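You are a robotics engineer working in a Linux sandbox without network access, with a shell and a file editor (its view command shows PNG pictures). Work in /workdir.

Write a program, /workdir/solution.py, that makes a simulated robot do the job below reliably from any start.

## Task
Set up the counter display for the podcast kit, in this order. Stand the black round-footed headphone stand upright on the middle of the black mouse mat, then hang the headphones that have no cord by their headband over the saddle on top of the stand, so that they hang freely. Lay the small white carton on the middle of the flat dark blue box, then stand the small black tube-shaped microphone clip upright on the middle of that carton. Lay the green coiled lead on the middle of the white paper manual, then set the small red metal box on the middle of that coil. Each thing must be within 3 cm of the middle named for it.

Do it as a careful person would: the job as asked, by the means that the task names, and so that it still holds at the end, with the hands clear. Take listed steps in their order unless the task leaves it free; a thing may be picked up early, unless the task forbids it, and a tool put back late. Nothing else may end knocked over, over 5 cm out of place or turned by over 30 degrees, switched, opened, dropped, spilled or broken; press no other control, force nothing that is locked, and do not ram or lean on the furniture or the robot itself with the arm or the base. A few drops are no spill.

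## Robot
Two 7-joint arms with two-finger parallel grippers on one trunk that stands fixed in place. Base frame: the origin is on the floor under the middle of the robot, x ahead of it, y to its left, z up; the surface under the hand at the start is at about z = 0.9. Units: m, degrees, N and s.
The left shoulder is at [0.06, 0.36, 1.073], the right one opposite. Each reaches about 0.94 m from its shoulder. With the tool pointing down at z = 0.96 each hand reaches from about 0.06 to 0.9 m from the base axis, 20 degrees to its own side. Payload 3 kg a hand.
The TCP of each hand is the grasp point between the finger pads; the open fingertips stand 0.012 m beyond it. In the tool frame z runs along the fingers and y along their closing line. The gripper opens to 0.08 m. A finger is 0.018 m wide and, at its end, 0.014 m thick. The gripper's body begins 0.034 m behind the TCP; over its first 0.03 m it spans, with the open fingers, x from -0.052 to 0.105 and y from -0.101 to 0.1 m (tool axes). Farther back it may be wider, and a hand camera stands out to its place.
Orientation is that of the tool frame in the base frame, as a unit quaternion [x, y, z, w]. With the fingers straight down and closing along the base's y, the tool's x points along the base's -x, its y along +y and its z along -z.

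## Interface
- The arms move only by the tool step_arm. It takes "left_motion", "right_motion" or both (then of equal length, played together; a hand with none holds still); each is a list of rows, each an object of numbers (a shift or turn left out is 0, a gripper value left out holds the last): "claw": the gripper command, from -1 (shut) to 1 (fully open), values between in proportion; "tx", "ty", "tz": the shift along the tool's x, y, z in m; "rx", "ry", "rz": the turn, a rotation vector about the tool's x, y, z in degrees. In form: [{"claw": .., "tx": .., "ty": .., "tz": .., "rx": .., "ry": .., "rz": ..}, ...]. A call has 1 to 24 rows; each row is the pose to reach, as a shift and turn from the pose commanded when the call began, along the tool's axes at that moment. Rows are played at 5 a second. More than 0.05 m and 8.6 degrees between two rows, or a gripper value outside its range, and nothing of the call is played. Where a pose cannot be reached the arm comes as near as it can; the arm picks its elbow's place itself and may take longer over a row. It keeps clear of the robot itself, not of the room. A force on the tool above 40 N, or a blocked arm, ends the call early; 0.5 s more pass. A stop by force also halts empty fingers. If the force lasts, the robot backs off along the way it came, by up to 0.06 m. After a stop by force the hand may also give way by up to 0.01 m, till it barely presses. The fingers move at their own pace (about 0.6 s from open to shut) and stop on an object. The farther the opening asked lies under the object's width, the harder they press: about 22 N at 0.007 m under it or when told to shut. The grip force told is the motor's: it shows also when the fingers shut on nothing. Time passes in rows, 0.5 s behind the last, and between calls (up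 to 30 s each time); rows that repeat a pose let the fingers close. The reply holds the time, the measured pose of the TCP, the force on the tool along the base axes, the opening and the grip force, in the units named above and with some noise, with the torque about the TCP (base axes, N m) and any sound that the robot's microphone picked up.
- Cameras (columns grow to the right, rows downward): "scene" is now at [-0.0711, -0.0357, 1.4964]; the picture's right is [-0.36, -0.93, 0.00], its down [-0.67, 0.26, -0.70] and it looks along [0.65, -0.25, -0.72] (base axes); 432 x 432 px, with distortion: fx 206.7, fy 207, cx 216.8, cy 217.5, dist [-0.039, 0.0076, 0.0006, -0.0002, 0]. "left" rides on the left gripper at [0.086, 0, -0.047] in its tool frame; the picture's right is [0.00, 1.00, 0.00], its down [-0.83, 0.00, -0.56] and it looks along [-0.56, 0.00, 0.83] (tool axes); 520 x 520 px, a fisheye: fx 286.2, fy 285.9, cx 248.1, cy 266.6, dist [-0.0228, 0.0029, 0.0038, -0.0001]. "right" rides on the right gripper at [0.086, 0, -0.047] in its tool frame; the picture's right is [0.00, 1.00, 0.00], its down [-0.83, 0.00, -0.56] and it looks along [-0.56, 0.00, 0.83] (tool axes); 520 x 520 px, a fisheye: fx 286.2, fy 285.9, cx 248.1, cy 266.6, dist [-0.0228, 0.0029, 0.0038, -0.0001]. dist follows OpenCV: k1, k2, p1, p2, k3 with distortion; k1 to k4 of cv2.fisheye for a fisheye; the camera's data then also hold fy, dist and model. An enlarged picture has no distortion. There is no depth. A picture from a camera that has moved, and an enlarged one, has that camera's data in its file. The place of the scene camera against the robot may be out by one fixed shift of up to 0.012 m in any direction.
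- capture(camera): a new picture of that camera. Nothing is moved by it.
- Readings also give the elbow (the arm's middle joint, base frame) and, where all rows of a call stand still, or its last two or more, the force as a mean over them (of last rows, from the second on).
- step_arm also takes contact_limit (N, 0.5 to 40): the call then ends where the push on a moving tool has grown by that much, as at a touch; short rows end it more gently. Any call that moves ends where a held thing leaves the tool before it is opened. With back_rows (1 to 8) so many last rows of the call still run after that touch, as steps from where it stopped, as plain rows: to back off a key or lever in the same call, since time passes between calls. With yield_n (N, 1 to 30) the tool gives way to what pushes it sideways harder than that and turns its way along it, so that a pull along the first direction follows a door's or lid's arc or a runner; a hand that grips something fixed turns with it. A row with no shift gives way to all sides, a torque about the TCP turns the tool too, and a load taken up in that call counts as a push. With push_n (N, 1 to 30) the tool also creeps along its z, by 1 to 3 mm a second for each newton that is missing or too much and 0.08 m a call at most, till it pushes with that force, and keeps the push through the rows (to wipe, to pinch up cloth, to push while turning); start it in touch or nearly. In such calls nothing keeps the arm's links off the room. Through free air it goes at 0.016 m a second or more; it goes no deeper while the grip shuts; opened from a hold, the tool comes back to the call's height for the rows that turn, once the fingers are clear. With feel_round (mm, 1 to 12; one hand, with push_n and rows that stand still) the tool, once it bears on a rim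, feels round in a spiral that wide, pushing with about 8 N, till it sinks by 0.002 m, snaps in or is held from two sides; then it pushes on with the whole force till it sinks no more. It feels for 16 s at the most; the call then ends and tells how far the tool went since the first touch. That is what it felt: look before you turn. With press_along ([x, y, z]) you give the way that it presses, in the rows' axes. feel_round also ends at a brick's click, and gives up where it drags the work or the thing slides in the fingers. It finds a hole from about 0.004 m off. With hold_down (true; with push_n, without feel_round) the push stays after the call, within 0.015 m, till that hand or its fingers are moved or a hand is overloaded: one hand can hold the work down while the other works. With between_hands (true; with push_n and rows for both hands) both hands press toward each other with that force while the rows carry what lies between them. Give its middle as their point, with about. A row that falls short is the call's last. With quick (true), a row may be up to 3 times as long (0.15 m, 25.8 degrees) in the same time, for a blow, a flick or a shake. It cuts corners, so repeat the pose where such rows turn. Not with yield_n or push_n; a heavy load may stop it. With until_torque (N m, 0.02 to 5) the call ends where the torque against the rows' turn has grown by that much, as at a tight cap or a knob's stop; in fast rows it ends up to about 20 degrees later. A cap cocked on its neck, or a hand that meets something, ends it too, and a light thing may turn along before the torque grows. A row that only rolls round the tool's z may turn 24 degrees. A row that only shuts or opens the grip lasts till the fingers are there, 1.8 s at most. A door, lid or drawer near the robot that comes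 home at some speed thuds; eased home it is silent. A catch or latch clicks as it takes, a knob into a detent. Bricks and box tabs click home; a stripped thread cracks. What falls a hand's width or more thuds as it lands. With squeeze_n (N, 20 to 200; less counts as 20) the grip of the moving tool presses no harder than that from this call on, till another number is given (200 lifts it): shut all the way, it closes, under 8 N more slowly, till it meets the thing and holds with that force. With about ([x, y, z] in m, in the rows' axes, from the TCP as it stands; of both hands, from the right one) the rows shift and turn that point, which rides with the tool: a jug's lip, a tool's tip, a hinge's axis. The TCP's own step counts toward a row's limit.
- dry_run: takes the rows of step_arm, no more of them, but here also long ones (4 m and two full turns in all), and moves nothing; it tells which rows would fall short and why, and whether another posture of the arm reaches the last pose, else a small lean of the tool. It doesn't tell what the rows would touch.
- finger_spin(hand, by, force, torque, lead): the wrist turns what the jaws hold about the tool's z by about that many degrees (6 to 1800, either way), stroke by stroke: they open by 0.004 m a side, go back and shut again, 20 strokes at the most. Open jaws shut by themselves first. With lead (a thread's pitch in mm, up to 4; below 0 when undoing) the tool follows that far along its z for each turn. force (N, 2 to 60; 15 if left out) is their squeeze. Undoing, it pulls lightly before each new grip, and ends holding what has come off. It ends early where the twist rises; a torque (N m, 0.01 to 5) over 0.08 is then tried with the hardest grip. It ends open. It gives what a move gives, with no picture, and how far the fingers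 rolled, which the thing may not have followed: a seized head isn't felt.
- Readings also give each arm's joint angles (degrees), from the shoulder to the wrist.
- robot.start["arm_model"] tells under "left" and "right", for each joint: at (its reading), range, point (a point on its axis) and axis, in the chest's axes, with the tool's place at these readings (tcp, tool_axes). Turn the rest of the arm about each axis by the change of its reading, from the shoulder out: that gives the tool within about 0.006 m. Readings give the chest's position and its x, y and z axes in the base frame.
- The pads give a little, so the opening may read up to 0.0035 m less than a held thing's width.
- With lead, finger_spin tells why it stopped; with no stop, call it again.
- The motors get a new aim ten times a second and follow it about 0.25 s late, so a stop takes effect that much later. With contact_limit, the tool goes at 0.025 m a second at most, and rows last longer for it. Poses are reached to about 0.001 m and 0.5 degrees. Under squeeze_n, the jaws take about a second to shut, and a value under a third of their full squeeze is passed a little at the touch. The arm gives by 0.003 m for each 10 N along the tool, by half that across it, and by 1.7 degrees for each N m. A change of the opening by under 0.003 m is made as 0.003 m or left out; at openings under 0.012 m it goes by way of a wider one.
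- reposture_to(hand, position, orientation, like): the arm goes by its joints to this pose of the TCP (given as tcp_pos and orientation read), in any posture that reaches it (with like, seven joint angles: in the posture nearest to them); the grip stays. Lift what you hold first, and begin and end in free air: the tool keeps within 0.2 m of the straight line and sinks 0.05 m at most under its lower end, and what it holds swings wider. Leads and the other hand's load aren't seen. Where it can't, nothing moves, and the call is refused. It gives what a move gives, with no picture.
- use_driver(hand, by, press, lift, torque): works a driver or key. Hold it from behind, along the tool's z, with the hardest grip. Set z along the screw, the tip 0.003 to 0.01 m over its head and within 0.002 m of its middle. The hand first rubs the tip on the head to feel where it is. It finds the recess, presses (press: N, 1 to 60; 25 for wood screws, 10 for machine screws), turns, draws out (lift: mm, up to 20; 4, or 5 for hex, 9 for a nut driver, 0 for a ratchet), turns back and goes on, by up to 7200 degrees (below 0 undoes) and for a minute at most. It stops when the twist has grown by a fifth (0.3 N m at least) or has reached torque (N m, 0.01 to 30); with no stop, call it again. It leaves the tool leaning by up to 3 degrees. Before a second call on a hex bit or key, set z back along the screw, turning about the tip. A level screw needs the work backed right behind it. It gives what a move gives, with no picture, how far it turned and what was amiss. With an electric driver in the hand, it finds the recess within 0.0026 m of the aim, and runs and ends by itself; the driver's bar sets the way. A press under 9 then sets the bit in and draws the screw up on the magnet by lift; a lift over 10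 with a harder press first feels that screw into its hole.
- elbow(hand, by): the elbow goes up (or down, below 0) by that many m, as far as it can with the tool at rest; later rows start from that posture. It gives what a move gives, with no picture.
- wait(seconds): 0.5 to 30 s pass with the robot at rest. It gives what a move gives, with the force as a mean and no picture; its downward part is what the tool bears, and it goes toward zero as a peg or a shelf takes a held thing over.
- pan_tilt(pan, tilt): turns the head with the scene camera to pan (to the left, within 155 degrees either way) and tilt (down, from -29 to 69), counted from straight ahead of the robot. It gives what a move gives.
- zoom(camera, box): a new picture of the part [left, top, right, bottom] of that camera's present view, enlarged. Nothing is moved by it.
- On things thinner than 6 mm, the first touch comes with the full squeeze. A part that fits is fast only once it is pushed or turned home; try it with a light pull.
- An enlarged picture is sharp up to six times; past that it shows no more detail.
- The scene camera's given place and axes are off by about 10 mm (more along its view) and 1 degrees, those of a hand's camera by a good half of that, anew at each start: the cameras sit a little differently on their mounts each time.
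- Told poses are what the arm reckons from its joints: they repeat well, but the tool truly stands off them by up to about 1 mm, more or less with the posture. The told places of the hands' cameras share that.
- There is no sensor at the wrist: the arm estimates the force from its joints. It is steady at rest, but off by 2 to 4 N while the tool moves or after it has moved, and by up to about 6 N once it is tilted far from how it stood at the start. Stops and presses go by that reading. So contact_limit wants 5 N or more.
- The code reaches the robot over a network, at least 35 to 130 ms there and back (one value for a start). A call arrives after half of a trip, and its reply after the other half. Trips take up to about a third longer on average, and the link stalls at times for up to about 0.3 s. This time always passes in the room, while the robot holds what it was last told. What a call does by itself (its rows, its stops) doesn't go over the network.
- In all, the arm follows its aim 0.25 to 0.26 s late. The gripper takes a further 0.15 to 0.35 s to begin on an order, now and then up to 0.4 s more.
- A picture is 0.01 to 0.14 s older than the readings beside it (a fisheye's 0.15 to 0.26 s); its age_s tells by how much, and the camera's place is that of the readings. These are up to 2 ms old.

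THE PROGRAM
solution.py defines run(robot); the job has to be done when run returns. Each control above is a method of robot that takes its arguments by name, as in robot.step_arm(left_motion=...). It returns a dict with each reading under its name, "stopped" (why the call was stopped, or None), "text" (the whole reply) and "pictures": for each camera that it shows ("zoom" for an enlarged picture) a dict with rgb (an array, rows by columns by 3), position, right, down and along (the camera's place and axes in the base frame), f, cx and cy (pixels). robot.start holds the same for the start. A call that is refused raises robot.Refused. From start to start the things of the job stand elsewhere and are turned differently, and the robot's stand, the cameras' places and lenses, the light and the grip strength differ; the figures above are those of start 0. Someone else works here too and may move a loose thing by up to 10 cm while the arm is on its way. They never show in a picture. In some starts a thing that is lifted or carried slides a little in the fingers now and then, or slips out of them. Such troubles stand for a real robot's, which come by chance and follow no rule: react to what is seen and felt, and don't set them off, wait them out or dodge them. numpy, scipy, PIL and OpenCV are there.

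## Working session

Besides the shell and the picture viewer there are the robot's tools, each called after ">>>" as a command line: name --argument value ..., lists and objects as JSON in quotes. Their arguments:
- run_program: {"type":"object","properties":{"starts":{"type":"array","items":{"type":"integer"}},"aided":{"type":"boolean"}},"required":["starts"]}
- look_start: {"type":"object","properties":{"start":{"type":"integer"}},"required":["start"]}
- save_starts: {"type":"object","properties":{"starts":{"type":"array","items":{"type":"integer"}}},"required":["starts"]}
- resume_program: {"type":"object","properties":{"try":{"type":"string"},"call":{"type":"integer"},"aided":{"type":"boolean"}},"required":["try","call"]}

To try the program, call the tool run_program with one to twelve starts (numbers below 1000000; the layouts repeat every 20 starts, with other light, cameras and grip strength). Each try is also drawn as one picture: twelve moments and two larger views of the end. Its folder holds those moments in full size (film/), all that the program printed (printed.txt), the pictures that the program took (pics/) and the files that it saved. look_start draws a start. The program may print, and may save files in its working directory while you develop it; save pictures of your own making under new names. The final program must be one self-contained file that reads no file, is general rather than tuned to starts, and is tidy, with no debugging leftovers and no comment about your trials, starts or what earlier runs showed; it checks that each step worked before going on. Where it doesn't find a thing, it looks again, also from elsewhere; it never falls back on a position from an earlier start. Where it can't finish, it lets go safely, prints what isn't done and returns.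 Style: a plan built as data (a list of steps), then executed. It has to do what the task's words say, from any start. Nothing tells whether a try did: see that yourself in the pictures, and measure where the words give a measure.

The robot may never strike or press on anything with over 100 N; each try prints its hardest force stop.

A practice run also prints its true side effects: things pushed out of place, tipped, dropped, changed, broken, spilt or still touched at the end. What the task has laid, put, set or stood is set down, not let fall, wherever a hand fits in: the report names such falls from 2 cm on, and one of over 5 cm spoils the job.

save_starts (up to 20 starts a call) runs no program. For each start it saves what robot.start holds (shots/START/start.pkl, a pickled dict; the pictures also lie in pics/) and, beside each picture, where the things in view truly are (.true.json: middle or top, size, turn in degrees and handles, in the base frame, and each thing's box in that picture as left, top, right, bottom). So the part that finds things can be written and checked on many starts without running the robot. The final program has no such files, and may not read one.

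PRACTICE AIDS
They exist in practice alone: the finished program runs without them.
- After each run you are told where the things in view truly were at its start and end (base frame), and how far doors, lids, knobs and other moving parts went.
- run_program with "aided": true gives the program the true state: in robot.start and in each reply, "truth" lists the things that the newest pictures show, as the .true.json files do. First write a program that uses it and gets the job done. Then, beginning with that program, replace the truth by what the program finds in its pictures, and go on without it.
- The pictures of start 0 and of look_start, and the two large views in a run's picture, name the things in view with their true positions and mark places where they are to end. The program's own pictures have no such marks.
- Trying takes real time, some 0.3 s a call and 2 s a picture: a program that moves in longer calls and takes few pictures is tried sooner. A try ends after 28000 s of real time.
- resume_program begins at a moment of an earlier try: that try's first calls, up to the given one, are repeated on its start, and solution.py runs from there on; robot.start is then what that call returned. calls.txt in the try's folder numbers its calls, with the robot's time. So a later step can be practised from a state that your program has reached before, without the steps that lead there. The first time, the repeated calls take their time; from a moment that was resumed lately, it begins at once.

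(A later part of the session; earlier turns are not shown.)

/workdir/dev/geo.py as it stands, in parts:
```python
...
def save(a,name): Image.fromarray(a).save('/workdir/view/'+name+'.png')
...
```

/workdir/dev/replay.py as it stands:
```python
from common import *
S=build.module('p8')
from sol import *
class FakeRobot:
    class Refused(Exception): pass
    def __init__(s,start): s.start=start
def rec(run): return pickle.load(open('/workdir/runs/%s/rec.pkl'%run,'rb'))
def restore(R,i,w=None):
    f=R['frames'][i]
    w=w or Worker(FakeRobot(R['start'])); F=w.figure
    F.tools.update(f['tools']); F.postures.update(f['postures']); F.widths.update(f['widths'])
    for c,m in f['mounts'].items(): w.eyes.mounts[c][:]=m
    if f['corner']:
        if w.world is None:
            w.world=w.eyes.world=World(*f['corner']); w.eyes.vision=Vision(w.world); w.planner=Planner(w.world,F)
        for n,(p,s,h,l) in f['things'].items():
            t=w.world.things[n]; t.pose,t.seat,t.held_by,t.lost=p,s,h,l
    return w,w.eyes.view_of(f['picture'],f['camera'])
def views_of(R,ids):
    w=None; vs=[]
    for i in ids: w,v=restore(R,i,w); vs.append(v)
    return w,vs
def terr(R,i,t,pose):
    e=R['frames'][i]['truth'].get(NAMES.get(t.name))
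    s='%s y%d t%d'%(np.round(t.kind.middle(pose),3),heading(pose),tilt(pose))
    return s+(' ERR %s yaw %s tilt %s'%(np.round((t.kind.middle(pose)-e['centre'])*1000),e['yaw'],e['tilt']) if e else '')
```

>>> run_program --starts '[40,41,42,43,44,45,46,47,48,49]' --aided true

```text
start 40: the program ran to its end; ended at 251 s after 145 calls; force stops 0; side effects: none; picture: runs/022_start40/film.png
truly, at the start (base frame, m): headphone stand middle [0.524, 0.048, 1.011], turned 173.0 degrees; mouse mat middle [0.362, -0.203, 0.901], turned -48.0 degrees; spare headphones middle [0.371, -0.469, 1.004], turned 99.0 degrees; headphone stand saddle top [0.524, 0.048, 1.121], turned 173.0 degrees; microphone carton middle [0.631, -0.161, 0.93], turned 0.0 degrees; adapter box middle [0.745, -0.424, 0.925], turned 168.0 degrees; microphone clip middle [0.349, 0.101, 0.935], turned 75.0 degrees; coiled lead middle [0.74, -0.658, 0.915], turned 140.0 degrees; manual middle [0.447, -0.734, 0.907], turned 78.0 degrees; direct box middle [0.594, -0.572, 0.912], turned 80.0 degrees
truly, at the end (base frame, m): headphone stand middle [0.361, -0.2, 1.014], turned 42.0 degrees; mouse mat middle [0.362, -0.203, 0.901], turned -48.0 degrees; spare headphones middle [0.361, -0.201, 1.032], turned 42.0 degrees; headphone stand saddle top [0.361, -0.2, 1.124], turned 42.0 degrees; microphone carton middle [0.745, -0.424, 0.98], turned -12.0 degrees; adapter box middle [0.745, -0.424, 0.925], turned 168.0 degrees; microphone clip middle [0.745, -0.425, 1.045], turned 90.0 degrees; coiled lead middle [0.446, -0.735, 0.927], turned 138.0 degrees; manual middle [0.448, -0.734, 0.907], turned 78.0 degrees; direct box middle [0.447, -0.737, 0.954], turned 115.0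 degrees; boom forearm middle [0.149, 0.595, 1.275], turned to -0.0 degrees (shut -40.0, open 60.0)
truly, parts that move: rear case latch turns from 0 (shut) to 80 (open) degrees: -0 at the start, -0 to -0 on the way, -0 at the end; boom forearm turns from -40 (shut) to 60 (open) degrees: -0 at the start, -0 to -0 on the way, -0 at the end; channel four level knob turns from 0 (shut) to 270 (open) degrees: 110 at the start, 110 to 110 on the way, 110 at the end; channel four bass knob turns from 0 (shut) to 270 (open) degrees: 70 at the start, 70 to 70 on the way, 70 at the end; channel four treble knob turns from 0 (shut) to 270 (open) degrees: 135 at the start, 135 to 135 on the way, 135 at the end; channel three level knob turns from 0 (shut) to 270 (open) degrees: 160 at the start, 160 to 160 on the way, 160 at the end; channel three bass knob turns from 0 (shut) to 270 (open) degrees: 110 at the start, 110 to 110 on the way, 110 at the end; channel three treble knob turns from 0 (shut) to 270 (open) degrees: 70 at the start, 70 to 70 on the way, 70 at the end
stand the microphone clip on the carton: clip not where it was
lay the coiled lead on the manual: coil slipped in the fingers

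start 41: the program ran to its end; ended at 233 s after 135 calls; force stops 0; side effects: none; picture: runs/022_start41/film.png
truly, at the start (base frame, m): headphone stand middle [0.549, 0.234, 1.011], turned 21.0 degrees; mouse mat middle [0.37, 0.029, 0.901], turned -178.0 degrees; spare headphones middle [0.532, -0.262, 1.004], turned -11.0 degrees; headphone stand saddle top [0.549, 0.234, 1.121], turned 21.0 degrees; microphone carton middle [0.765, 0.362, 0.93], turned 0.0 degrees; adapter box middle [0.697, -0.029, 0.925], turned 82.0 degrees; microphone clip middle [0.372, 0.51, 0.935], turned -75.0 degrees; coiled lead middle [0.782, -0.433, 0.915], turned -57.0 degrees; manual middle [0.484, -0.585, 0.907], turned -71.0 degrees; direct box middle [0.798, -0.221, 0.912], turned 156.0 degrees
truly, at the end (base frame, m): headphone stand middle [0.368, 0.029, 1.014], turned 32.0 degrees; mouse mat middle [0.37, 0.029, 0.901], turned -178.0 degrees; spare headphones middle [0.368, 0.028, 1.032], turned 31.0 degrees; headphone stand saddle top [0.369, 0.028, 1.124], turned 32.0 degrees; microphone carton middle [0.698, -0.029, 0.98], turned 82.0 degrees; adapter box middle [0.697, -0.029, 0.925], turned 82.0 degrees; microphone clip middle [0.698, -0.027, 1.045], turned -52.0 degrees; coiled lead middle [0.483, -0.587, 0.926], turned -72.0 degrees; manual middle [0.485, -0.585, 0.907], turned -71.0 degrees; direct box middle [0.483, -0.586, 0.954], turned 132.0 degrees; rear case latch middle [0.17, -0.726, 1.174], turned to -0.0 degrees (shut 0.0, open 80.0)
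truly, parts that move: rear case latch turns from 0 (shut) to 80 (open) degrees: -0 at the start, -0 to -0 on the way, -0 at the end; channel four level knob turns from 0 (shut) to 270 (open) degrees: 110 at the start, 110 to 110 on the way, 110 at the end; channel four bass knob turns from 0 (shut) to 270 (open) degrees: 70 at the start, 70 to 70 on the way, 70 at the end; channel four treble knob turns from 0 (shut) to 270 (open) degrees: 135 at the start, 135 to 135 on the way, 135 at the end; channel four input slides from 0 (shut) to 0 (open) mm: -0 at the start, -0 to -0 on the way, -0 at the end; channel three level knob turns from 0 (shut) to 270 (open) degrees: 160 at the start, 160 to 160 on the way, 160 at the end; channel three bass knob turns from 0 (shut) to 270 (open) degrees: 110 at the start, 110 to 110 on the way, 110 at the end; channel three input slides from 0 (shut) to 0 (open) mm: -0 at the start, -0 to -0 on the way, -0 at the end
lay the coiled lead on the manual: the fingers met something on their way to the coil

start 42: the program ran to its end; ended at 269 s after 133 calls; force stops 0; side effects: none; picture: runs/022_start42/film.png
truly, at the start (base frame, m): headphone stand middle [0.29, 0.165, 1.011], turned 40.0 degrees; mouse mat middle [0.397, -0.042, 0.901], turned -163.0 degrees; spare headphones middle [0.38, -0.398, 1.004], turned -122.0 degrees; headphone stand saddle top [0.29, 0.165, 1.121], turned 40.0 degrees; microphone carton middle [0.599, 0.101, 0.93], turned 0.0 degrees; adapter box middle [0.641, -0.262, 0.925], turned -128.0 degrees; microphone clip middle [0.435, 0.23, 0.935], turned -74.0 degrees; coiled lead middle [0.68, -0.707, 0.915], turned -136.0 degrees; manual middle [0.361, -0.728, 0.907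], turned 159.0 degrees; direct box middle [0.741, -0.428, 0.912], turned -168.0 degrees
truly, at the end (base frame, m): headphone stand middle [0.397, -0.04, 1.014], turned 17.0 degrees; mouse mat middle [0.397, -0.042, 0.901], turned -163.0 degrees; spare headphones middle [0.397, -0.041, 1.032], turned -162.0 degrees; headphone stand saddle top [0.397, -0.04, 1.124], turned 17.0 degrees; microphone carton middle [0.641, -0.263, 0.98], turned 52.0 degrees; adapter box middle [0.641, -0.262, 0.925], turned -128.0 degrees; microphone clip middle [0.642, -0.264, 1.045], turned -75.0 degrees; coiled lead middle [0.358, -0.73, 0.926], turned -141.0 degrees; manual middle [0.361, -0.729, 0.906], turned 159.0 degrees; direct box middle [0.358, -0.729, 0.953], turned -166.0 degrees
truly, parts that move: rear case latch turns from 0 (shut) to 80 (open) degrees: -0 at the start, -0 to -0 on the way, -0 at the end; channel four level knob turns from 0 (shut) to 270 (open) degrees: 110 at the start, 110 to 110 on the way, 110 at the end; channel three level knob turns from 0 (shut) to 270 (open) degrees: 160 at the start, 160 to 160 on the way, 160 at the end; channel four bass knob turns from 0 (shut) to 270 (open) degrees: 70 at the start, 70 to 70 on the way, 70 at the end; channel two level knob turns from 0 (shut) to 270 (open) degrees: 135 at the start, 135 to 135 on the way, 135 at the end; channel three bass knob turns from 0 (shut) to 270 (open) degrees: 110 at the start, 110 to 110 on the way, 110 at the end; channel four treble knob turns from 0 (shut) to 270 (open) degrees: 135 at the start, 135 to 135 on the way, 135 at the end; channel four input slides from 0 (shut) to 0 (open) mm: -0 at the start, -0 to -0 on the way, -0 at the end
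lay the carton on the blue box: carton not where it was

start 43: the program ran to its end; ended at 267 s after 151 calls; force stops 0; side effects: none; picture: runs/022_start43/film.png
truly, at the start (base frame, m): headphone stand middle [0.569, 0.198, 1.011], turned -178.0 degrees; mouse mat middle [0.416, 0.004, 0.901], turned 44.0 degrees; spare headphones middle [0.416, -0.251, 1.004], turned 7.0 degrees; headphone stand saddle top [0.569, 0.198, 1.121], turned -178.0 degrees; microphone carton middle [0.817, 0.113, 0.93], turned 0.0 degrees; adapter box middle [0.75, -0.125, 0.925], turned 109.0 degrees; microphone clip middle [0.467, 0.35, 0.935], turned 45.0 degrees; coiled lead middle [0.72, -0.514, 0.915], turned 36.0 degrees; manual middle [0.391, -0.501, 0.907], turned 91.0 degrees; direct box middle [0.664, -0.286, 0.912], turned -18.0 degrees
truly, at the end (base frame, m): headphone stand middle [0.417, 0.003, 1.014], turned 44.0 degrees; mouse mat middle [0.416, 0.004, 0.901], turned 44.0 degrees; spare headphones middle [0.418, 0.002, 1.032], turned 44.0 degrees; headphone stand saddle top [0.418, 0.003, 1.124], turned 44.0 degrees; microphone carton middle [0.754, -0.135, 0.98], turned 49.0 degrees; adapter box middle [0.75, -0.125, 0.925], turned 109.0 degrees; microphone clip middle [0.753, -0.135, 1.045], turned 45.0 degrees; coiled lead middle [0.394, -0.502, 0.926], turned 32.0 degrees; manual middle [0.391, -0.501, 0.907], turned 91.0 degrees; direct box middle [0.393, -0.503, 0.954], turned 7.0 degrees; rear case latch middle [0.221, -0.726, 1.174], turned to -0.0 degrees (shut 0.0, open 80.0); boom forearm middle [0.199, 0.695, 1.275], turned to -0.0 degrees (shut -40.0, open 60.0)
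truly, parts that move: case lid turns from 0 (shut) to 88 (open) degrees: 0 at the start, 0 to 0 on the way, 0 at the end; rear case latch turns from 0 (shut) to 80 (open) degrees: -0 at the start, -0 to -0 on the way, -0 at the end; front case latch turns from 0 (shut) to 80 (open) degrees: -0 at the start, -0 to -0 on the way, -0 at the end; boom forearm turns from -40 (shut) to 60 (open) degrees: -0 at the start, -0 to -0 on the way, -0 at the end; channel four level knob turns from 0 (shut) to 270 (open) degrees: 110 at the start, 110 to 110 on the way, 110 at the end; channel four bass knob turns from 0 (shut) to 270 (open) degrees: 70 at the start, 70 to 70 on the way, 70 at the end; channel four treble knob turns from 0 (shut) to 270 (open) degrees: 135 at the start, 135 to 135 on the way, 135 at the end; channel three level knob turns from 0 (shut) to 270 (open) degrees: 160 at the start, 160 to 160 on the way, 160 at the end
set the red box on the coil: red box slipped in the fingers
set the red box on the coil: red box slipped in the fingers

start 44: the program ran to its end; ended at 247 s after 132 calls; force stops 0; side effects: none; picture: runs/022_start44/film.png
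truly, at the start (base frame, m): headphone stand middle [0.277, 0.201, 1.011], turned 102.0 degrees; mouse mat middle [0.271, -0.013, 0.901], turned -70.0 degrees; spare headphones middle [0.42, -0.318, 1.004], turned -162.0 degrees; headphone stand saddle top [0.277, 0.201, 1.121], turned 102.0 degrees; microphone carton middle [0.58, 0.188, 0.93], turned 0.0 degrees; adapter box middle [0.578, -0.121, 0.925], turned -77.0 degrees; microphone clip middle [0.466, 0.308, 0.935], turned 39.0 degrees; coiled lead middle [0.566, -0.618, 0.915], turned 5.0 degrees; manual middle [0.271, -0.546, 0.909], turned -123.0 degrees; direct box middle [0.582, -0.386, 0.912], turned 107.0 degrees
truly, at the end (base frame, m): headphone stand middle [0.271, -0.013, 1.014], turned 50.0 degrees; mouse mat middle [0.271, -0.013, 0.901], turned -70.0 degrees; spare headphones middle [0.271, -0.014, 1.032], turned -130.0 degrees; headphone stand saddle top [0.271, -0.013, 1.124], turned 50.0 degrees; microphone carton middle [0.578, -0.121, 0.98], turned -77.0 degrees; adapter box middle [0.578, -0.121, 0.925], turned -77.0 degrees; microphone clip middle [0.578, -0.121, 1.045], turned 55.0 degrees; coiled lead middle [0.264, -0.547, 0.928], turned -4.0 degrees; manual middle [0.269, -0.546, 0.909], turned -123.0 degrees; direct box middle [0.267, -0.543, 0.951], turned 150.0 degrees
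truly, parts that move: rear case latch turns from 0 (shut) to 80 (open) degrees: -0 at the start, -0 to -0 on the way, -0 at the end; channel four level knob turns from 0 (shut) to 270 (open) degrees: 110 at the start, 110 to 110 on the way, 110 at the end; channel four bass knob turns from 0 (shut) to 270 (open) degrees: 70 at the start, 70 to 70 on the way, 70 at the end; channel three level knob turns from 0 (shut) to 270 (open) degrees: 160 at the start, 160 to 160 on the way, 160 at the end; channel four treble knob turns from 0 (shut) to 270 (open) degrees: 135 at the start, 135 to 135 on the way, 135 at the end; channel three bass knob turns from 0 (shut) to 270 (open) degrees: 110 at the start, 110 to 110 on the way, 110 at the end; channel two level knob turns from 0 (shut) to 270 (open) degrees: 135 at the start, 135 to 135 on the way, 135 at the end; channel four input slides from 0 (shut) to 0 (open) mm: -0 at the start, -0 to -0 on the way, -0 at the end
lay the carton on the blue box: carton not where it was

start 45: the program ran to its end; ended at 281 s after 152 calls; force stops 0; side effects: none; picture: runs/022_start45/film.png
truly, at the start (base frame, m): headphone stand middle [0.334, 0.101, 1.011], turned 106.0 degrees; mouse mat middle [0.372, -0.178, 0.901], turned 85.0 degrees; spare headphones middle [0.302, -0.413, 1.004], turned 118.0 degrees; headphone stand saddle top [0.334, 0.101, 1.121], turned 106.0 degrees; microphone carton middle [0.534, -0.133, 0.93], turned 0.0 degrees; adapter box middle [0.662, -0.348, 0.925], turned 10.0 degrees; microphone clip middle [0.36, 0.308, 0.935], turned -167.0 degrees; coiled lead middle [0.687, -0.653, 0.915], turned -81.0 degrees; manual middle [0.392, -0.692, 0.907], turned -69.0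 degrees; direct box middle [0.566, -0.603, 0.912], turned -97.0 degrees
truly, at the end (base frame, m): headphone stand middle [0.374, -0.178, 1.014], turned -35.0 degrees; mouse mat middle [0.372, -0.178, 0.901], turned 85.0 degrees; spare headphones middle [0.373, -0.178, 1.032], turned 144.0 degrees; headphone stand saddle top [0.373, -0.178, 1.124], turned -35.0 degrees; microphone carton middle [0.662, -0.351, 0.98], turned 9.0 degrees; adapter box middle [0.662, -0.348, 0.925], turned 10.0 degrees; microphone clip middle [0.662, -0.355, 1.045], turned -179.0 degrees; coiled lead middle [0.396, -0.692, 0.927], turned -98.0 degrees; manual middle [0.392, -0.692, 0.907], turned -69.0 degrees; direct box middle [0.394, -0.693, 0.953], turned -76.0 degrees
truly, parts that move: rear case latch turns from 0 (shut) to 80 (open) degrees: -0 at the start, -0 to -0 on the way, -0 at the end; channel four level knob turns from 0 (shut) to 270 (open) degrees: 110 at the start, 110 to 110 on the way, 110 at the end; channel four bass knob turns from 0 (shut) to 270 (open) degrees: 70 at the start, 70 to 70 on the way, 70 at the end; channel three level knob turns from 0 (shut) to 270 (open) degrees: 160 at the start, 160 to 160 on the way, 160 at the end; channel three bass knob turns from 0 (shut) to 270 (open) degrees: 110 at the start, 110 to 110 on the way, 110 at the end; channel four treble knob turns from 0 (shut) to 270 (open) degrees: 135 at the start, 135 to 135 on the way, 135 at the end; channel two level knob turns from 0 (shut) to 270 (open) degrees: 135 at the start, 135 to 135 on the way, 135 at the end; case lid turns from 0 (shut) to 88 (open) degrees: 0 at the start, 0 to 0 on the way, 0 at the end
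lay the carton on the blue box: carton slipped in the fingers
lay the coiled lead on the manual: coil slipped in the fingers

start 46: the program ran to its end; ended at 230 s after 122 calls; force stops 0; side effects: none; picture: runs/022_start46/film.png
truly, at the start (base frame, m): headphone stand middle [0.446, 0.141, 1.011], turned -52.0 degrees; mouse mat middle [0.375, -0.178, 0.901], turned 93.0 degrees; spare headphones middle [0.459, -0.417, 1.004], turned -159.0 degrees; headphone stand saddle top [0.446, 0.141, 1.121], turned -52.0 degrees; microphone carton middle [0.633, 0.077, 0.93], turned 0.0 degrees; adapter box middle [0.742, -0.157, 0.925], turned 175.0 degrees; microphone clip middle [0.339, 0.298, 0.935], turned 28.0 degrees; coiled lead middle [0.644, -0.51, 0.915], turned -3.0 degrees; manual middle [0.441, -0.661, 0.907], turned -157.0 degrees; direct box middle [0.695, -0.365, 0.912], turned 15.0 degrees
truly, at the end (base frame, m): headphone stand middle [0.376, -0.178, 1.014], turned 4.0 degrees; mouse mat middle [0.375, -0.178, 0.901], turned 93.0 degrees; spare headphones middle [0.376, -0.178, 1.032], turned -176.0 degrees; headphone stand saddle top [0.376, -0.179, 1.124], turned 4.0 degrees; microphone carton middle [0.743, -0.158, 0.98], turned -5.0 degrees; adapter box middle [0.742, -0.157, 0.925], turned 175.0 degrees; microphone clip middle [0.742, -0.16, 1.045], turned 30.0 degrees; coiled lead middle [0.442, -0.665, 0.926], turned -7.0 degrees; manual middle [0.441, -0.661, 0.907], turned -157.0 degrees; direct box middle [0.441, -0.67, 0.953], turned 17.0 degrees; rear case latch middle [0.171, -0.726, 1.174], turned to -0.0 degrees (shut 0.0, open 80.0)
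truly, parts that move: rear case latch turns from 0 (shut) to 80 (open) degrees: -0 at the start, -0 to -0 on the way, -0 at the end; channel four level knob turns from 0 (shut) to 270 (open) degrees: 110 at the start, 110 to 110 on the way, 110 at the end; channel four bass knob turns from 0 (shut) to 270 (open) degrees: 70 at the start, 70 to 70 on the way, 70 at the end; channel three level knob turns from 0 (shut) to 270 (open) degrees: 160 at the start, 160 to 160 on the way, 160 at the end; channel four treble knob turns from 0 (shut) to 270 (open) degrees: 135 at the start, 135 to 135 on the way, 135 at the end; channel three bass knob turns from 0 (shut) to 270 (open) degrees: 110 at the start, 110 to 110 on the way, 110 at the end; channel two level knob turns from 0 (shut) to 270 (open) degrees: 135 at the start, 135 to 135 on the way, 135 at the end; channel four input slides from 0 (shut) to 0 (open) mm: -0 at the start, -0 to -0 on the way, -0 at the end

start 47: the program ran to its end; ended at 228 s after 120 calls; force stops 0; side effects: none; picture: runs/022_start47/film.png
truly, at the start (base frame, m): headphone stand middle [0.491, 0.019, 1.011], turned 89.0 degrees; mouse mat middle [0.344, -0.171, 0.901], turned 150.0 degrees; spare headphones middle [0.354, -0.363, 1.004], turned -169.0 degrees; headphone stand saddle top [0.491, 0.019, 1.121], turned 89.0 degrees; microphone carton middle [0.678, -0.052, 0.93], turned 0.0 degrees; adapter box middle [0.747, -0.331, 0.925], turned 18.0 degrees; microphone clip middle [0.266, 0.086, 0.935], turned 34.0 degrees; coiled lead middle [0.667, -0.696, 0.915], turned -66.0 degrees; manual middle [0.452, -0.709, 0.906], turned -88.0 degrees; direct box middle [0.579, -0.374, 0.912], turned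 78.0 degrees
truly, at the end (base frame, m): headphone stand middle [0.345, -0.169, 1.014], turned 30.0 degrees; mouse mat middle [0.344, -0.171, 0.901], turned 150.0 degrees; spare headphones middle [0.345, -0.17, 1.032], turned -149.0 degrees; headphone stand saddle top [0.345, -0.169, 1.124], turned 30.0 degrees; microphone carton middle [0.748, -0.332, 0.98], turned 19.0 degrees; adapter box middle [0.747, -0.331, 0.925], turned 18.0 degrees; microphone clip middle [0.748, -0.331, 1.045], turned 46.0 degrees; coiled lead middle [0.455, -0.706, 0.923], turned -88.0 degrees; manual middle [0.454, -0.709, 0.904], turned -89.0 degrees; direct box middle [0.456, -0.704, 0.95], turned 67.0 degrees
truly, parts that move: rear case latch turns from 0 (shut) to 80 (open) degrees: -0 at the start, -0 to -0 on the way, -0 at the end; channel four level knob turns from 0 (shut) to 270 (open) degrees: 110 at the start, 110 to 110 on the way, 110 at the end; channel four bass knob turns from 0 (shut) to 270 (open) degrees: 70 at the start, 70 to 70 on the way, 70 at the end; channel four treble knob turns from 0 (shut) to 270 (open) degrees: 135 at the start, 135 to 135 on the way, 135 at the end; channel three level knob turns from 0 (shut) to 270 (open) degrees: 160 at the start, 160 to 160 on the way, 160 at the end; channel three bass knob turns from 0 (shut) to 270 (open) degrees: 110 at the start, 110 to 110 on the way, 110 at the end; channel four input slides from 0 (shut) to 0 (open) mm: -0 at the start, -0 to -0 on the way, -0 at the end; channel three input slides from 0 (shut) to 0 (open) mm: -0 at the start, -0 to -0 on the way, -0 at the end

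start 48: the program ran to its end; ended at 256 s after 140 calls; force stops 0; side effects: none; picture: runs/022_start48/film.png
truly, at the start (base frame, m): headphone stand middle [0.435, 0.053, 1.011], turned 19.0 degrees; mouse mat middle [0.5, -0.132, 0.901], turned -90.0 degrees; spare headphones middle [0.422, -0.314, 1.004], turned -1.0 degrees; headphone stand saddle top [0.435, 0.053, 1.121], turned 19.0 degrees; microphone carton middle [0.685, 0.005, 0.93], turned 0.0 degrees; adapter box middle [0.779, -0.226, 0.925], turned -176.0 degrees; microphone clip middle [0.394, 0.478, 0.935], turned -20.0 degrees; coiled lead middle [0.67, -0.594, 0.915], turned -11.0 degrees; manual middle [0.435, -0.667, 0.907], turned -133.0 degrees; direct box middle [0.621, -0.37, 0.912], turned 89.0 degrees
truly, at the end (base frame, m): headphone stand middle [0.5, -0.132, 1.014], turned 0.0 degrees; mouse mat middle [0.5, -0.132, 0.901], turned -90.0 degrees; spare headphones middle [0.5, -0.134, 1.032], turned -2.0 degrees; headphone stand saddle top [0.5, -0.132, 1.124], turned 0.0 degrees; microphone carton middle [0.779, -0.226, 0.98], turned 4.0 degrees; adapter box middle [0.779, -0.226, 0.925], turned -176.0 degrees; microphone clip middle [0.78, -0.226, 1.045], turned -13.0 degrees; coiled lead middle [0.432, -0.668, 0.926], turned -13.0 degrees; manual middle [0.436, -0.668, 0.907], turned -133.0 degrees; direct box middle [0.431, -0.669, 0.953], turned 143.0 degrees; rear case latch middle [0.221, -0.726, 1.174], turned to -0.0 degrees (shut 0.0, open 80.0); boom forearm middle [0.199, 0.695, 1.275], turned to -0.0 degrees (shut -40.0, open 60.0)
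truly, parts that move: rear case latch turns from 0 (shut) to 80 (open) degrees: -0 at the start, -0 to -0 on the way, -0 at the end; case lid turns from 0 (shut) to 88 (open) degrees: 0 at the start, 0 to 0 on the way, 0 at the end; front case latch turns from 0 (shut) to 80 (open) degrees: -0 at the start, -0 to -0 on the way, -0 at the end; boom forearm turns from -40 (shut) to 60 (open) degrees: -0 at the start, -0 to -0 on the way, -0 at the end; channel four level knob turns from 0 (shut) to 270 (open) degrees: 110 at the start, 110 to 110 on the way, 110 at the end; channel four bass knob turns from 0 (shut) to 270 (open) degrees: 70 at the start, 70 to 70 on the way, 70 at the end; channel three level knob turns from 0 (shut) to 270 (open) degrees: 160 at the start, 160 to 160 on the way, 160 at the end; channel four treble knob turns from 0 (shut) to 270 (open) degrees: 135 at the start, 135 to 135 on the way, 135 at the end

start 49: the program ran to its end; ended at 270 s after 159 calls; force stops 0; side effects: none; picture: runs/022_start49/film.png
truly, at the start (base frame, m): headphone stand middle [0.348, 0.14, 1.011], turned 107.0 degrees; mouse mat middle [0.302, -0.083, 0.901], turned 69.0 degrees; spare headphones middle [0.412, -0.308, 1.004], turned -87.0 degrees; headphone stand saddle top [0.348, 0.14, 1.121], turned 107.0 degrees; microphone carton middle [0.537, 0.214, 0.93], turned 0.0 degrees; adapter box middle [0.611, -0.234, 0.925], turned -71.0 degrees; microphone clip middle [0.397, 0.25, 0.935], turned 176.0 degrees; coiled lead middle [0.735, -0.64, 0.915], turned -178.0 degrees; manual middle [0.374, -0.551, 0.909], turned 118.0 degrees; direct box middle [0.684, -0.401, 0.912], turned -39.0 degrees
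truly, at the end (base frame, m): headphone stand middle [0.301, -0.082, 1.014], turned 39.0 degrees; mouse mat middle [0.302, -0.083, 0.901], turned 69.0 degrees; spare headphones middle [0.302, -0.084, 1.032], turned -141.0 degrees; headphone stand saddle top [0.301, -0.083, 1.124], turned 39.0 degrees; microphone carton middle [0.611, -0.234, 0.98], turned -71.0 degrees; adapter box middle [0.611, -0.234, 0.925], turned -71.0 degrees; microphone clip middle [0.609, -0.236, 1.045], turned 170.0 degrees; coiled lead middle [0.375, -0.553, 0.928], turned 178.0 degrees; manual middle [0.375, -0.551, 0.908], turned 118.0 degrees; direct box middle [0.375, -0.557, 0.955], turned -25.0 degrees
truly, parts that move: rear case latch turns from 0 (shut) to 80 (open) degrees: -0 at the start, -0 to -0 on the way, -0 at the end; channel four level knob turns from 0 (shut) to 270 (open) degrees: 110 at the start, 110 to 110 on the way, 110 at the end; channel four bass knob turns from 0 (shut) to 270 (open) degrees: 70 at the start, 70 to 70 on the way, 70 at the end; channel three level knob turns from 0 (shut) to 270 (open) degrees: 160 at the start, 160 to 160 on the way, 160 at the end; channel four treble knob turns from 0 (shut) to 270 (open) degrees: 135 at the start, 135 to 135 on the way, 135 at the end; channel three bass knob turns from 0 (shut) to 270 (open) degrees: 110 at the start, 110 to 110 on the way, 110 at the end; channel two level knob turns from 0 (shut) to 270 (open) degrees: 135 at the start, 135 to 135 on the way, 135 at the end; channel four input slides from 0 (shut) to 0 (open) mm: -0 at the start, -0 to -0 on the way, -0 at the end
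lay the carton on the blue box: carton not where it was
lay the carton on the blue box: carton slipped in the fingers
set the red box on the coil: red box slipped in the fingers
```

```bash
cd /workdir/dev; ./sm 022_start40 022_start41 022_start43 022_start45 022_start49 | grep -v "^#[0-9]* follow [a-z ]* q 0.7" | cut -c1-135
```

```text
== 022_start40
#9 CHOOSE stand -> mat right cost 0.0/1.0 lean 0 h 3
#20 held stand q 0.79 n 34 moved 0 mm 0 at [ 0.362 -0.202 1.035] y42 t0 ERR 1 -2 0 a0 (tilt 0)
#28 CHOOSE headphones -> stand right cost 0.0/1.0 lean 0 h 2
#48 CHOOSE carton -> blue box right cost 0.0/0.7 lean 0 h 3
#66 CHOOSE clip -> carton right cost 0.1/1.8 lean 0 h 3
#70 follow clip LOST q 0.00 n 46 moved 0 mm 0 at [0.35 0.102 0.935] y-26 t0 ERR 48 -24 0 a0 (tilt 0)
#71 PRINT stand the microphone clip on the carton: clip not where it was
#75 LOCATE clip q 0.96 v 3 at [0.301 0.127 0.935] y2 t0 ERR -1 1 0 a0 (tilt 0)
#75 CHOOSE clip -> carton right cost 0.1/1.8 lean 0 h 13
#94 CHOOSE coil -> manual right cost 0.0/0.4 lean 0 h 5
#103 step r rows 21 [ 0.656 -0.718 0.973] w 0.0 g 19.4 F [-0.6, -1.3, 0.5] STOP6 the held thing left the tool
#105 PRINT lay the coiled lead on the manual: coil slipped in the fingers
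#109 LOCATE coil q 0.93 v 3 at [ 0.726 -0.667 0.915] y142 t0 ERR 0 2 0 a1 (tilt 0)
#109 CHOOSE coil -> manual right cost 0.0/0.5 lean 0 h 3
#127 CHOOSE red box -> coil right cost 0.0/1.0 lean 0 h 3
#145 REVIEWED 3 1 1 1 2 3
== 022_start41
#9 CHOOSE stand -> mat left cost 0.0/0.3 lean 0 h 3
#19 held stand q 0.77 n 28 moved 0 mm 0 at [0.37 0.03 1.035] y32 t0 ERR 0 1 0 a0 (tilt 1)
#27 CHOOSE headphones -> stand right cost 0.0/0.7 lean 0 h 2
#34 follow headphones q 0.66 n 103 moved 0 mm 0 at [ 0.53 -0.262 1.004] y168 t0 ERR -2 0 0 a0 (tilt 0)
#37 follow stand LOST q 0.60 n 52 moved 0 mm 0 at [0.368 0.03 1.014] y31 t0 ERR 0 1 0 a-1 (tilt 0)
#40 LOCATE stand q 0.85 v 3 at [0.367 0.029 1.014] y30 t0 ERR -1 0 0 a-1 (tilt 0)
#42 follow stand q 0.45 n 18 moved 0 mm 0 at [0.367 0.029 1.014] y30 t0 ERR -1 0 0 a-1 (tilt 0)
#50 CHOOSE carton -> blue box left cost 0.0/1.2 lean 0 h 3
#68 CHOOSE clip -> carton left cost 0.2/1.2 lean 14 h 3
#87 CHOOSE coil -> manual right cost 0.3/0.6 lean 0 h 3
#94 PRINT lay the coiled lead on the manual: the fingers met something on their way to the coil
#98 CHOOSE coil -> manual right cost 0.3/0.6 lean 0 h 3
#116 CHOOSE red box -> coil right cost 0.4/1.4 lean 0 h 3
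#135 REVIEWED 2 2 0 2 2 1
== 022_start43
#9 CHOOSE stand -> mat left cost 0.0/1.1 lean 0 h 3
#28 CHOOSE headphones -> stand right cost 0.0/0.9 lean 0 h 3
#40 held headphones q 0.84 n 51 moved 11 mm 3 at [0.416 0.003 1.044] y45 t2 ERR 0 1 3 a1 (tilt 0)
#48 CHOOSE carton -> blue box left cost 1.0/7.8 lean 14 h 3
#66 CHOOSE clip -> carton right cost 0.1/5.5 lean 15 h 3
#85 CHOOSE coil -> manual right cost 0.3/0.5 lean 0 h 3
#103 CHOOSE red box -> coil right cost 4.8/6.0 lean 31 h 3
#112 step r rows 21 [ 0.596 -0.34 0.985] w 0.0271 g 0.1 F [4.2, 0.5, 0.0] STOP8 the held thing left the tool
#114 PRINT set the red box on the coil: red box slipped in the fingers
#118 LOCATE red box q 0.94 v 3 at [ 0.612 -0.327 0.911] y159 t0 ERR 0 3 -1 a0 (tilt 0)
#118 CHOOSE red box -> coil right cost 0.6/1.6 lean 14 h 3
#127 step r rows 18 [ 0.56 -0.37 0.978] w 0.0398 g 0.2 F [3.5, 1.4, -1.4] STOP6 the held thing left the tool
#129 PRINT set the red box on the coil: red box slipped in the fingers
#133 LOCATE red box q 0.94 v 3 at [ 0.599 -0.333 0.912] y-25 t0 ERR 1 3 0 a3 (tilt 0)
#133 CHOOSE red box -> coil right cost 0.1/1.2 lean 14 h 3
#151 REVIEWED 3 1 11 0 1 1
== 022_start45
#9 CHOOSE stand -> mat left cost 0.0/3.7 lean 0 h 3
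#20 held stand q 0.73 n 27 moved 0 mm 0 at [ 0.374 -0.18 1.034] y-34 t0 ERR 0 0 0 a0 (tilt 0)
#28 CHOOSE headphones -> stand right cost 0.2/3.8 lean 14 h 2
#48 CHOOSE carton -> blue box right cost 3.0/6.0 lean 16 h 8
#57 step r rows 18 [ 0.56 -0.159 1.015] w 0.0221 g 0.1 F [0.7, 0.6, -1.1] STOP6 the held thing left the tool
#59 PRINT lay the carton on the blue box: carton slipped in the fingers
#63 LOCATE carton q 0.90 v 3 at [ 0.533 -0.134 0.93 ] y0 t0 ERR 4 -2 0 a1 (tilt 0)
#63 CHOOSE carton -> blue box right cost 3.3/6.4 lean 16 h 7
#73 held carton q 0.73 n 40 moved 0 mm 0 at [ 0.668 -0.349 1.002] y10 t0 ERR 2 1 5 a1 (tilt 3)
#81 CHOOSE clip -> carton right cost 0.2/2.7 lean 15 h 3
#100 CHOOSE coil -> manual right cost 0.7/1.8 lean 0 h 5
#109 step r rows 21 [ 0.746 -0.648 0.973] w 0.0 g 19.2 F [1.8, 0.5, -0.9] STOP4 the held thing left the tool
#111 PRINT lay the coiled lead on the manual: coil slipped in the fingers
#116 LOCATE coil q 0.95 v 3 at [ 0.694 -0.654 0.915] y-91 t0 ERR 4 -4 0 a-8 (tilt 0)
#116 CHOOSE coil -> manual right cost 0.9/2.1 lean 0 h 5
#134 CHOOSE red box -> coil right cost 0.0/1.1 lean 0 h 3
#152 REVIEWED 3 1 3 4 6 3
== 022_start49
#9 CHOOSE stand -> mat left cost 0.0/0.5 lean 0 h 3
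#19 held stand q 0.78 n 30 moved 0 mm 0 at [ 0.301 -0.083 1.033] y38 t0 ERR 0 0 1 a0 (tilt 0)
#27 CHOOSE headphones -> stand right cost 0.0/0.8 lean 0 h 2
#47 CHOOSE carton -> blue box right cost 0.3/1.1 lean 0 h 3
#51 follow carton LOST q 0.04 n 116 moved 0 mm 0 at [0.538 0.215 0.931] y0 t0 ERR 53 54 1 a0 (tilt 0)
#52 PRINT lay the carton on the blue box: carton not where it was
#56 LOCATE carton q 0.92 v 3 at [0.485 0.162 0.93 ] y0 t0 ERR 0 1 0 a0 (tilt 0)
#56 CHOOSE carton -> blue box right cost 0.0/0.9 lean 0 h 3
#65 step r rows 24 [0.51 0.086 1.01 ] w 0.019 g 0.0 F [-0.9, 1.4, -1.0] STOP7 the held thing left the tool
#67 PRINT lay the carton on the blue box: carton slipped in the fingers
#71 LOCATE carton q 0.94 v 3 at [0.49 0.141 0.93 ] y0 t0 ERR 0 0 0 a0 (tilt 0)
#71 CHOOSE carton -> blue box right cost 0.0/0.9 lean 0 h 3
#89 CHOOSE clip -> carton right cost 0.0/0.6 lean 0 h 3
#108 CHOOSE coil -> manual right cost 0.0/0.2 lean 0 h 3
#126 CHOOSE red box -> coil right cost 0.2/1.1 lean 14 h 3
#135 step r rows 21 [ 0.604 -0.443 0.983] w 0.0146 g 0.1 F [0.4, 0.3, -0.7] STOP9 the held thing left the tool
#137 PRINT set the red box on the coil: red box slipped in the fingers
#141 LOCATE red box q 0.95 v 3 at [ 0.611 -0.437 0.912] y143 t0 ERR 0 -1 0 a0 (tilt 0)
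#141 CHOOSE red box -> coil right cost 0.0/1.0 lean 0 h 3
#159 REVIEWED 2 2 2 1 2 4
```

```bash
cd /workdir/dev; cat t_move.py; cat t_plan.py; cat parts/p4_arm.py | sed -n 1,60p; grep -h "LOST" ../runs/0[12]*/log.txt | grep follow | grep -E "ERR -?[0-9]{2,} |ERR -?[0-9]+ -?[0-9]{2,} " | sed -E 's/ +/ /g' | cut -c1-120 | awk '{print $4,$5,$(NF-5),$(NF-4),$(NF-3),$(NF-2)}' | tr '\n' ';'
```

```text
# offline: thing moved by 5-10 cm just before its step; are there holds?
from t_plan import *
rng=np.random.default_rng(int(sys.argv[1])); bad={}; N=8
for i in map(int,sys.argv[2:]):
    W=world_of(i); P=Planner(W,Figure(load(i)))
    for k,st in enumerate(PLAN):
        th=W.things[st.thing]; p0=th.pose
        for _ in range(N):
            for _ in range(100):
                a=rng.uniform(0,2*np.pi); th.pose=moved(p0,rng.uniform(.05,.1)*np.array([np.cos(a),np.sin(a),0]))@turn('z',rng.normal(0,5))
                if carry(th.pose,th.kind.solid.corners)[:,0].min()>W.front and P.surroundings('left',th).gaps(th.kind.solid,raised(th.pose,.001)[None])[0]>0.005: break
            H=P.holds(th)
            if not H:
                g=len(P.grips(th)[0]); near=min(W.others(th),key=lambda o:th.kind.solid.gaps_to(o.kind.solid,(inverse(o.pose)@th.pose)[None],.1)[0]+(o.kind.height<FLAT))
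                bad.setdefault(st.thing,[]).append('%d:w%.2f %s%s'%(i,W.back-th.pose[0,3],near.name[:4],' reach' if g else ''))
        th.pose=p0; th.pose=P.goals(st,PLAN[k+1:])[0].pose
for n,b in bad.items(): print(n,len(b),'of',N*len(sys.argv[2:]),b)
from common import *
S=build.module('p8')
from sol import *
CORNER={0:(.272,-1.072),1:(.272,-.972),2:(.222,-1.022),3:(.322,-.972),4:(.172,-.972),5:(.222,-1.022),6:(.272,-.972),7:(.222,-1.022),8:(.322,-.972),9:(.222,-1.022),10:(.322,-1.072),11:(.272,-.972),12:(.272,-.972),13:(.222,-.972),14:(.272,-1.072),15:(.272,-.972),16:(.272,-.972),17:(.322,-1.022),18:(.272,-.972),19:(.272,-1.172)}
MIX=[1.37,1.56,1.42,1.48,1.49,1.35,1.39,1.35,1.36,1.47,1.57,1.42,1.47,1.53,1.55,1.53,1.37,1.56,1.4,1.4]
def world_of(i):
    W=World(*CORNER[i%20]); t=truth(i)
    for n in NAMES: W.things[n].pose=true_pose(S,t,n)
    for th in W.things.values(): th.lost=False
    W.things['mixer'].pose=shift(W.front+.355,W.right+MIX[i%20],.9)
    return W

def desc(T): return '%s %.1f/%.1f l%d h%d'%(T.hold.hand[0],T.hold.cost,T.cost,180-tilt(T.hold.tool),100*(T.route[-4][2,3]-T.hold.tool[2,3])+.5)+('R' if len(T.route)>4 else '')
def simulate(W,F):
    P=Planner(W,F); line=''; ok=True
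    for k,st in enumerate(PLAN):
        th,ba=W.things[st.thing],W.things[st.base]; t0=time.time(); line+=' | '+st.thing[:4]
        for _ in range(2):
            e=P.early_move(PLAN[k:]) if k<3 else None
            if not e: break
            line+=' EARLY %s %s'%(e[0].name,desc(e[1])); e[0].pose=e[1].goal.pose
        t1=time.time()
        goals=P.goals(st,PLAN[k+1:]); T=P.transfer(th,ba,goals); c=T.cost-goals[0].cost if T else np.inf
        if c>EASY:
            R=P.staging(st)
            if R and R.cost+(1 if tilt(R.goal.pose)<45 else 3)<c:
                line+=' RELAY(%.1f) %s'%(c,desc(R)); th.pose=R.goal.pose
                goals=P.goals(st,PLAN[k+1:]); T=P.transfer(th,ba,goals)
        if T is None: line+=' NONE!!'; th.pose=goals[0].pose; ok=False
        else: line+=' '+desc(T); th.pose=T.goal.pose
        line+=' %.0f+%.0fs'%(t1-t0,time.time()-t1)
    return ok,line
if __name__=='__main__':
  for i in [int(a) for a in sys.argv[1:]] or range(20):
    print(i,simulate(world_of(i),Figure(load(i)))[1],flush=True)
# ------------------------------------------------------------------------------------------------
# The arms
# ------------------------------------------------------------------------------------------------

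HANDS = ("left", "right")
OTHER = {"left": "right", "right": "left"}
PALM = [span((-0.034, -0.102, -0.105), (0.034, 0.102, -0.034)),
        span((-0.052, -0.025, -0.11), (0.105, 0.025, -0.034))]
TRUNK = Solid([span((-0.3, -0.1, 0.5), (-0.04, 0.1, 1.62))], spacing=0.5)
ARM_RADII = np.array([0.06] * 13 + [0.045, 0.035, 0.04, 0.055, 0.055, 0.05, 0.055, 0.05, 0.048, 0.032])
HAND_BALLS = np.array([(0, y, -0.07, 0.052) for y in (-0.07, -0.025, 0.025, 0.07)]
                      + [(0.075, 0, -0.06, 0.04), (0, -0.045, -0.012, 0.03), (0, 0.045, -0.012, 0.03)])
ALL_RADII = np.r_[ARM_RADII, HAND_BALLS[:, 3]]


@functools.cache
def hand_solid(opening):
    """The gripper in its tool frame."""
    inner = opening / 2
    fingers = [span((-0.009, side * (inner + near), low), (0.009, side * (inner + far), high))
               for side in (-1, 1) for near, far, low, high in (
                   (0, 0.014, -0.004, 0.012), (0.002, 0.019, -0.012, -0.004), (0.004, 0.025, -0.034, -0.012))]
    return Solid(fingers + PALM)


@functools.cache
def own_hand_solid(opening):
    """What a hand's camera sees of its own gripper, a little enlarged."""
    inner = opening / 2
    fingers = [span((-0.011, side * (inner - 0.003), low), (0.011, side * (inner + far), high))
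               for side in (-1, 1) for far, low, high in ((0.018, -0.01, 0.014), (0.028, -0.04, -0.003))]
    return Solid(fingers + [span((-0.034, -0.105, -0.105), (0.034, 0.105, -0.03))], spacing=0.5)


class Arm:
    """Kinematics of one arm, for whole arrays of postures (joint angles in radians) at once."""

    def __init__(self, model, chest):
        self.at, self.limits = np.radians(model["at"]), np.radians(model["range"])
        self.points = carry(chest, np.array(model["point"]))
        self.axes = unit(np.array(model["axis"])) @ chest[:3, :3].T
        tool = shift(*model["tcp"])
        tool[:3, :3] = Rotation.from_matrix(np.transpose(model["tool_axes"])).as_matrix()
        self.tool = chest @ tool
        self.crosses = np.cross(self.axes[:, None], -np.eye(3))
        self.side = np.sign(self.axes[0, 2])  # the arms are mirror images of each other

    def frames(self, postures):
        """The tool's pose, and a point on each joint's axis with that axis."""
        angles = (postures - self.at)[..., None, None]
        swings = (np.eye(3) + np.sin(angles) * self.crosses
                  + (1 - np.cos(angles)) * (self.crosses @ self.crosses))
        steps = np.zeros(swings.shape[:-2] + (4, 4))
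        steps[..., :3, :3], steps[..., 3, 3] = swings, 1
        steps[..., :3, 3] = self.points - (swings @ self.points[..., None])[..., 0]
        for joint in range(1, 7):
            steps[..., joint, :, :] = steps[..., joint - 1, :, :] @ steps[..., joint, :, :]
        points = (steps[..., :3, :3] @ self.points[..., None])[..., 0] + steps[..., :3, 3]
        axes = (steps[..., :3, :3] @ self.axes[..., None])[..., 0]
        return steps[..., 6, :, :] @ self.tool, points, axes
manual far ERR -82 -3 0;carton LOST -88 23 2 a-3;clip LOST 48 -24 0 a0;carton LOST -22 49 1 a-7;carton LOST 59 -2 1 a-6;carton LOST 53 54 1 a0;
```

```bash
cd /workdir/dev; (python t_move.py 1 0 1 2 3 4 5 6 7 8 9 > /tmp/m1.txt 2>&1 &  python t_move.py 2 10 11 12 13 14 15 16 17 18 19 > /tmp/m2.txt 2>&1; wait); cat /tmp/m1.txt /tmp/m2.txt
```

```text
carton 8 of 80 ['1:w0.09 mixe', '1:w0.09 mixe', '1:w0.07 mixe', '1:w0.08 mixe', '3:w0.09 blue', '3:w0.08 blue', '3:w0.09 blue', '3:w0.10 blue reach']
red box 4 of 80 ['2:w0.12 blue', '6:w0.20 blue', '6:w0.22 blue', '8:w0.30 blue']
carton 8 of 80 ['14:w0.07 blue', '14:w0.10 blue', '14:w0.09 blue', '18:w0.06 blue', '18:w0.05 blue', '18:w0.06 blue', '18:w0.07 blue', '18:w0.06 blue']
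red box 3 of 80 ['15:w0.06 blue', '15:w0.06 blue', '19:w0.18 blue']
```

```bash
cd /workdir/dev; cat show.py; ./lg 021_start30 84 116 | grep -o "{[a-z]* [0-9]*}" | tr '\n' ' '; python show.py 021_start30:30,33,54,55
```

```text
from replay import *
import sys
ims=[]
for a in sys.argv[1:]:
    run,ids=a.split(':'); R=rec(run)
    for i in map(int,ids.split(',')):
        w,v=restore(R,i); im=overlay(S,w.eyes.vision,v,scale=1 if len(sys.argv)>9 else 1)
        im=cv2.resize(im,(520,520)); cv2.putText(im,'%s %d'%(run,i),(5,20),0,0.6,(255,255,0),1); ims.append(im)
save(grid(ims,min(3,len(ims))),'a')
{left 31} {right 32} {scene 33} {left 34} {right 35} {scene 36} {left 37} {right 38} {scene 39} {left 40} {right 41} {scene 42} {left 43} {right 44} {scene 45} {left 46} {right 47} {scene 48} {left 49} {right 50} {scene 51} {left 52} {right 53} {scene 54} {right 55} {right 56} {right 57} 
```

```bash
cd /workdir/dev; python - <<'E'
from replay import *
R=rec('021_start30')
ims=[R['frames'][i]['picture']['rgb'] for i in (27,55,56)]
save(np.hstack(ims),'a')
E
```

```text
Traceback (most recent call last):
  File "<stdin>", line 4, in <module>
ValueError: all the input array dimensions except for the concatenation axis must match exactly, but along dimension 0, the array at index 0 has size 432 and the array at index 1 has size 520
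```

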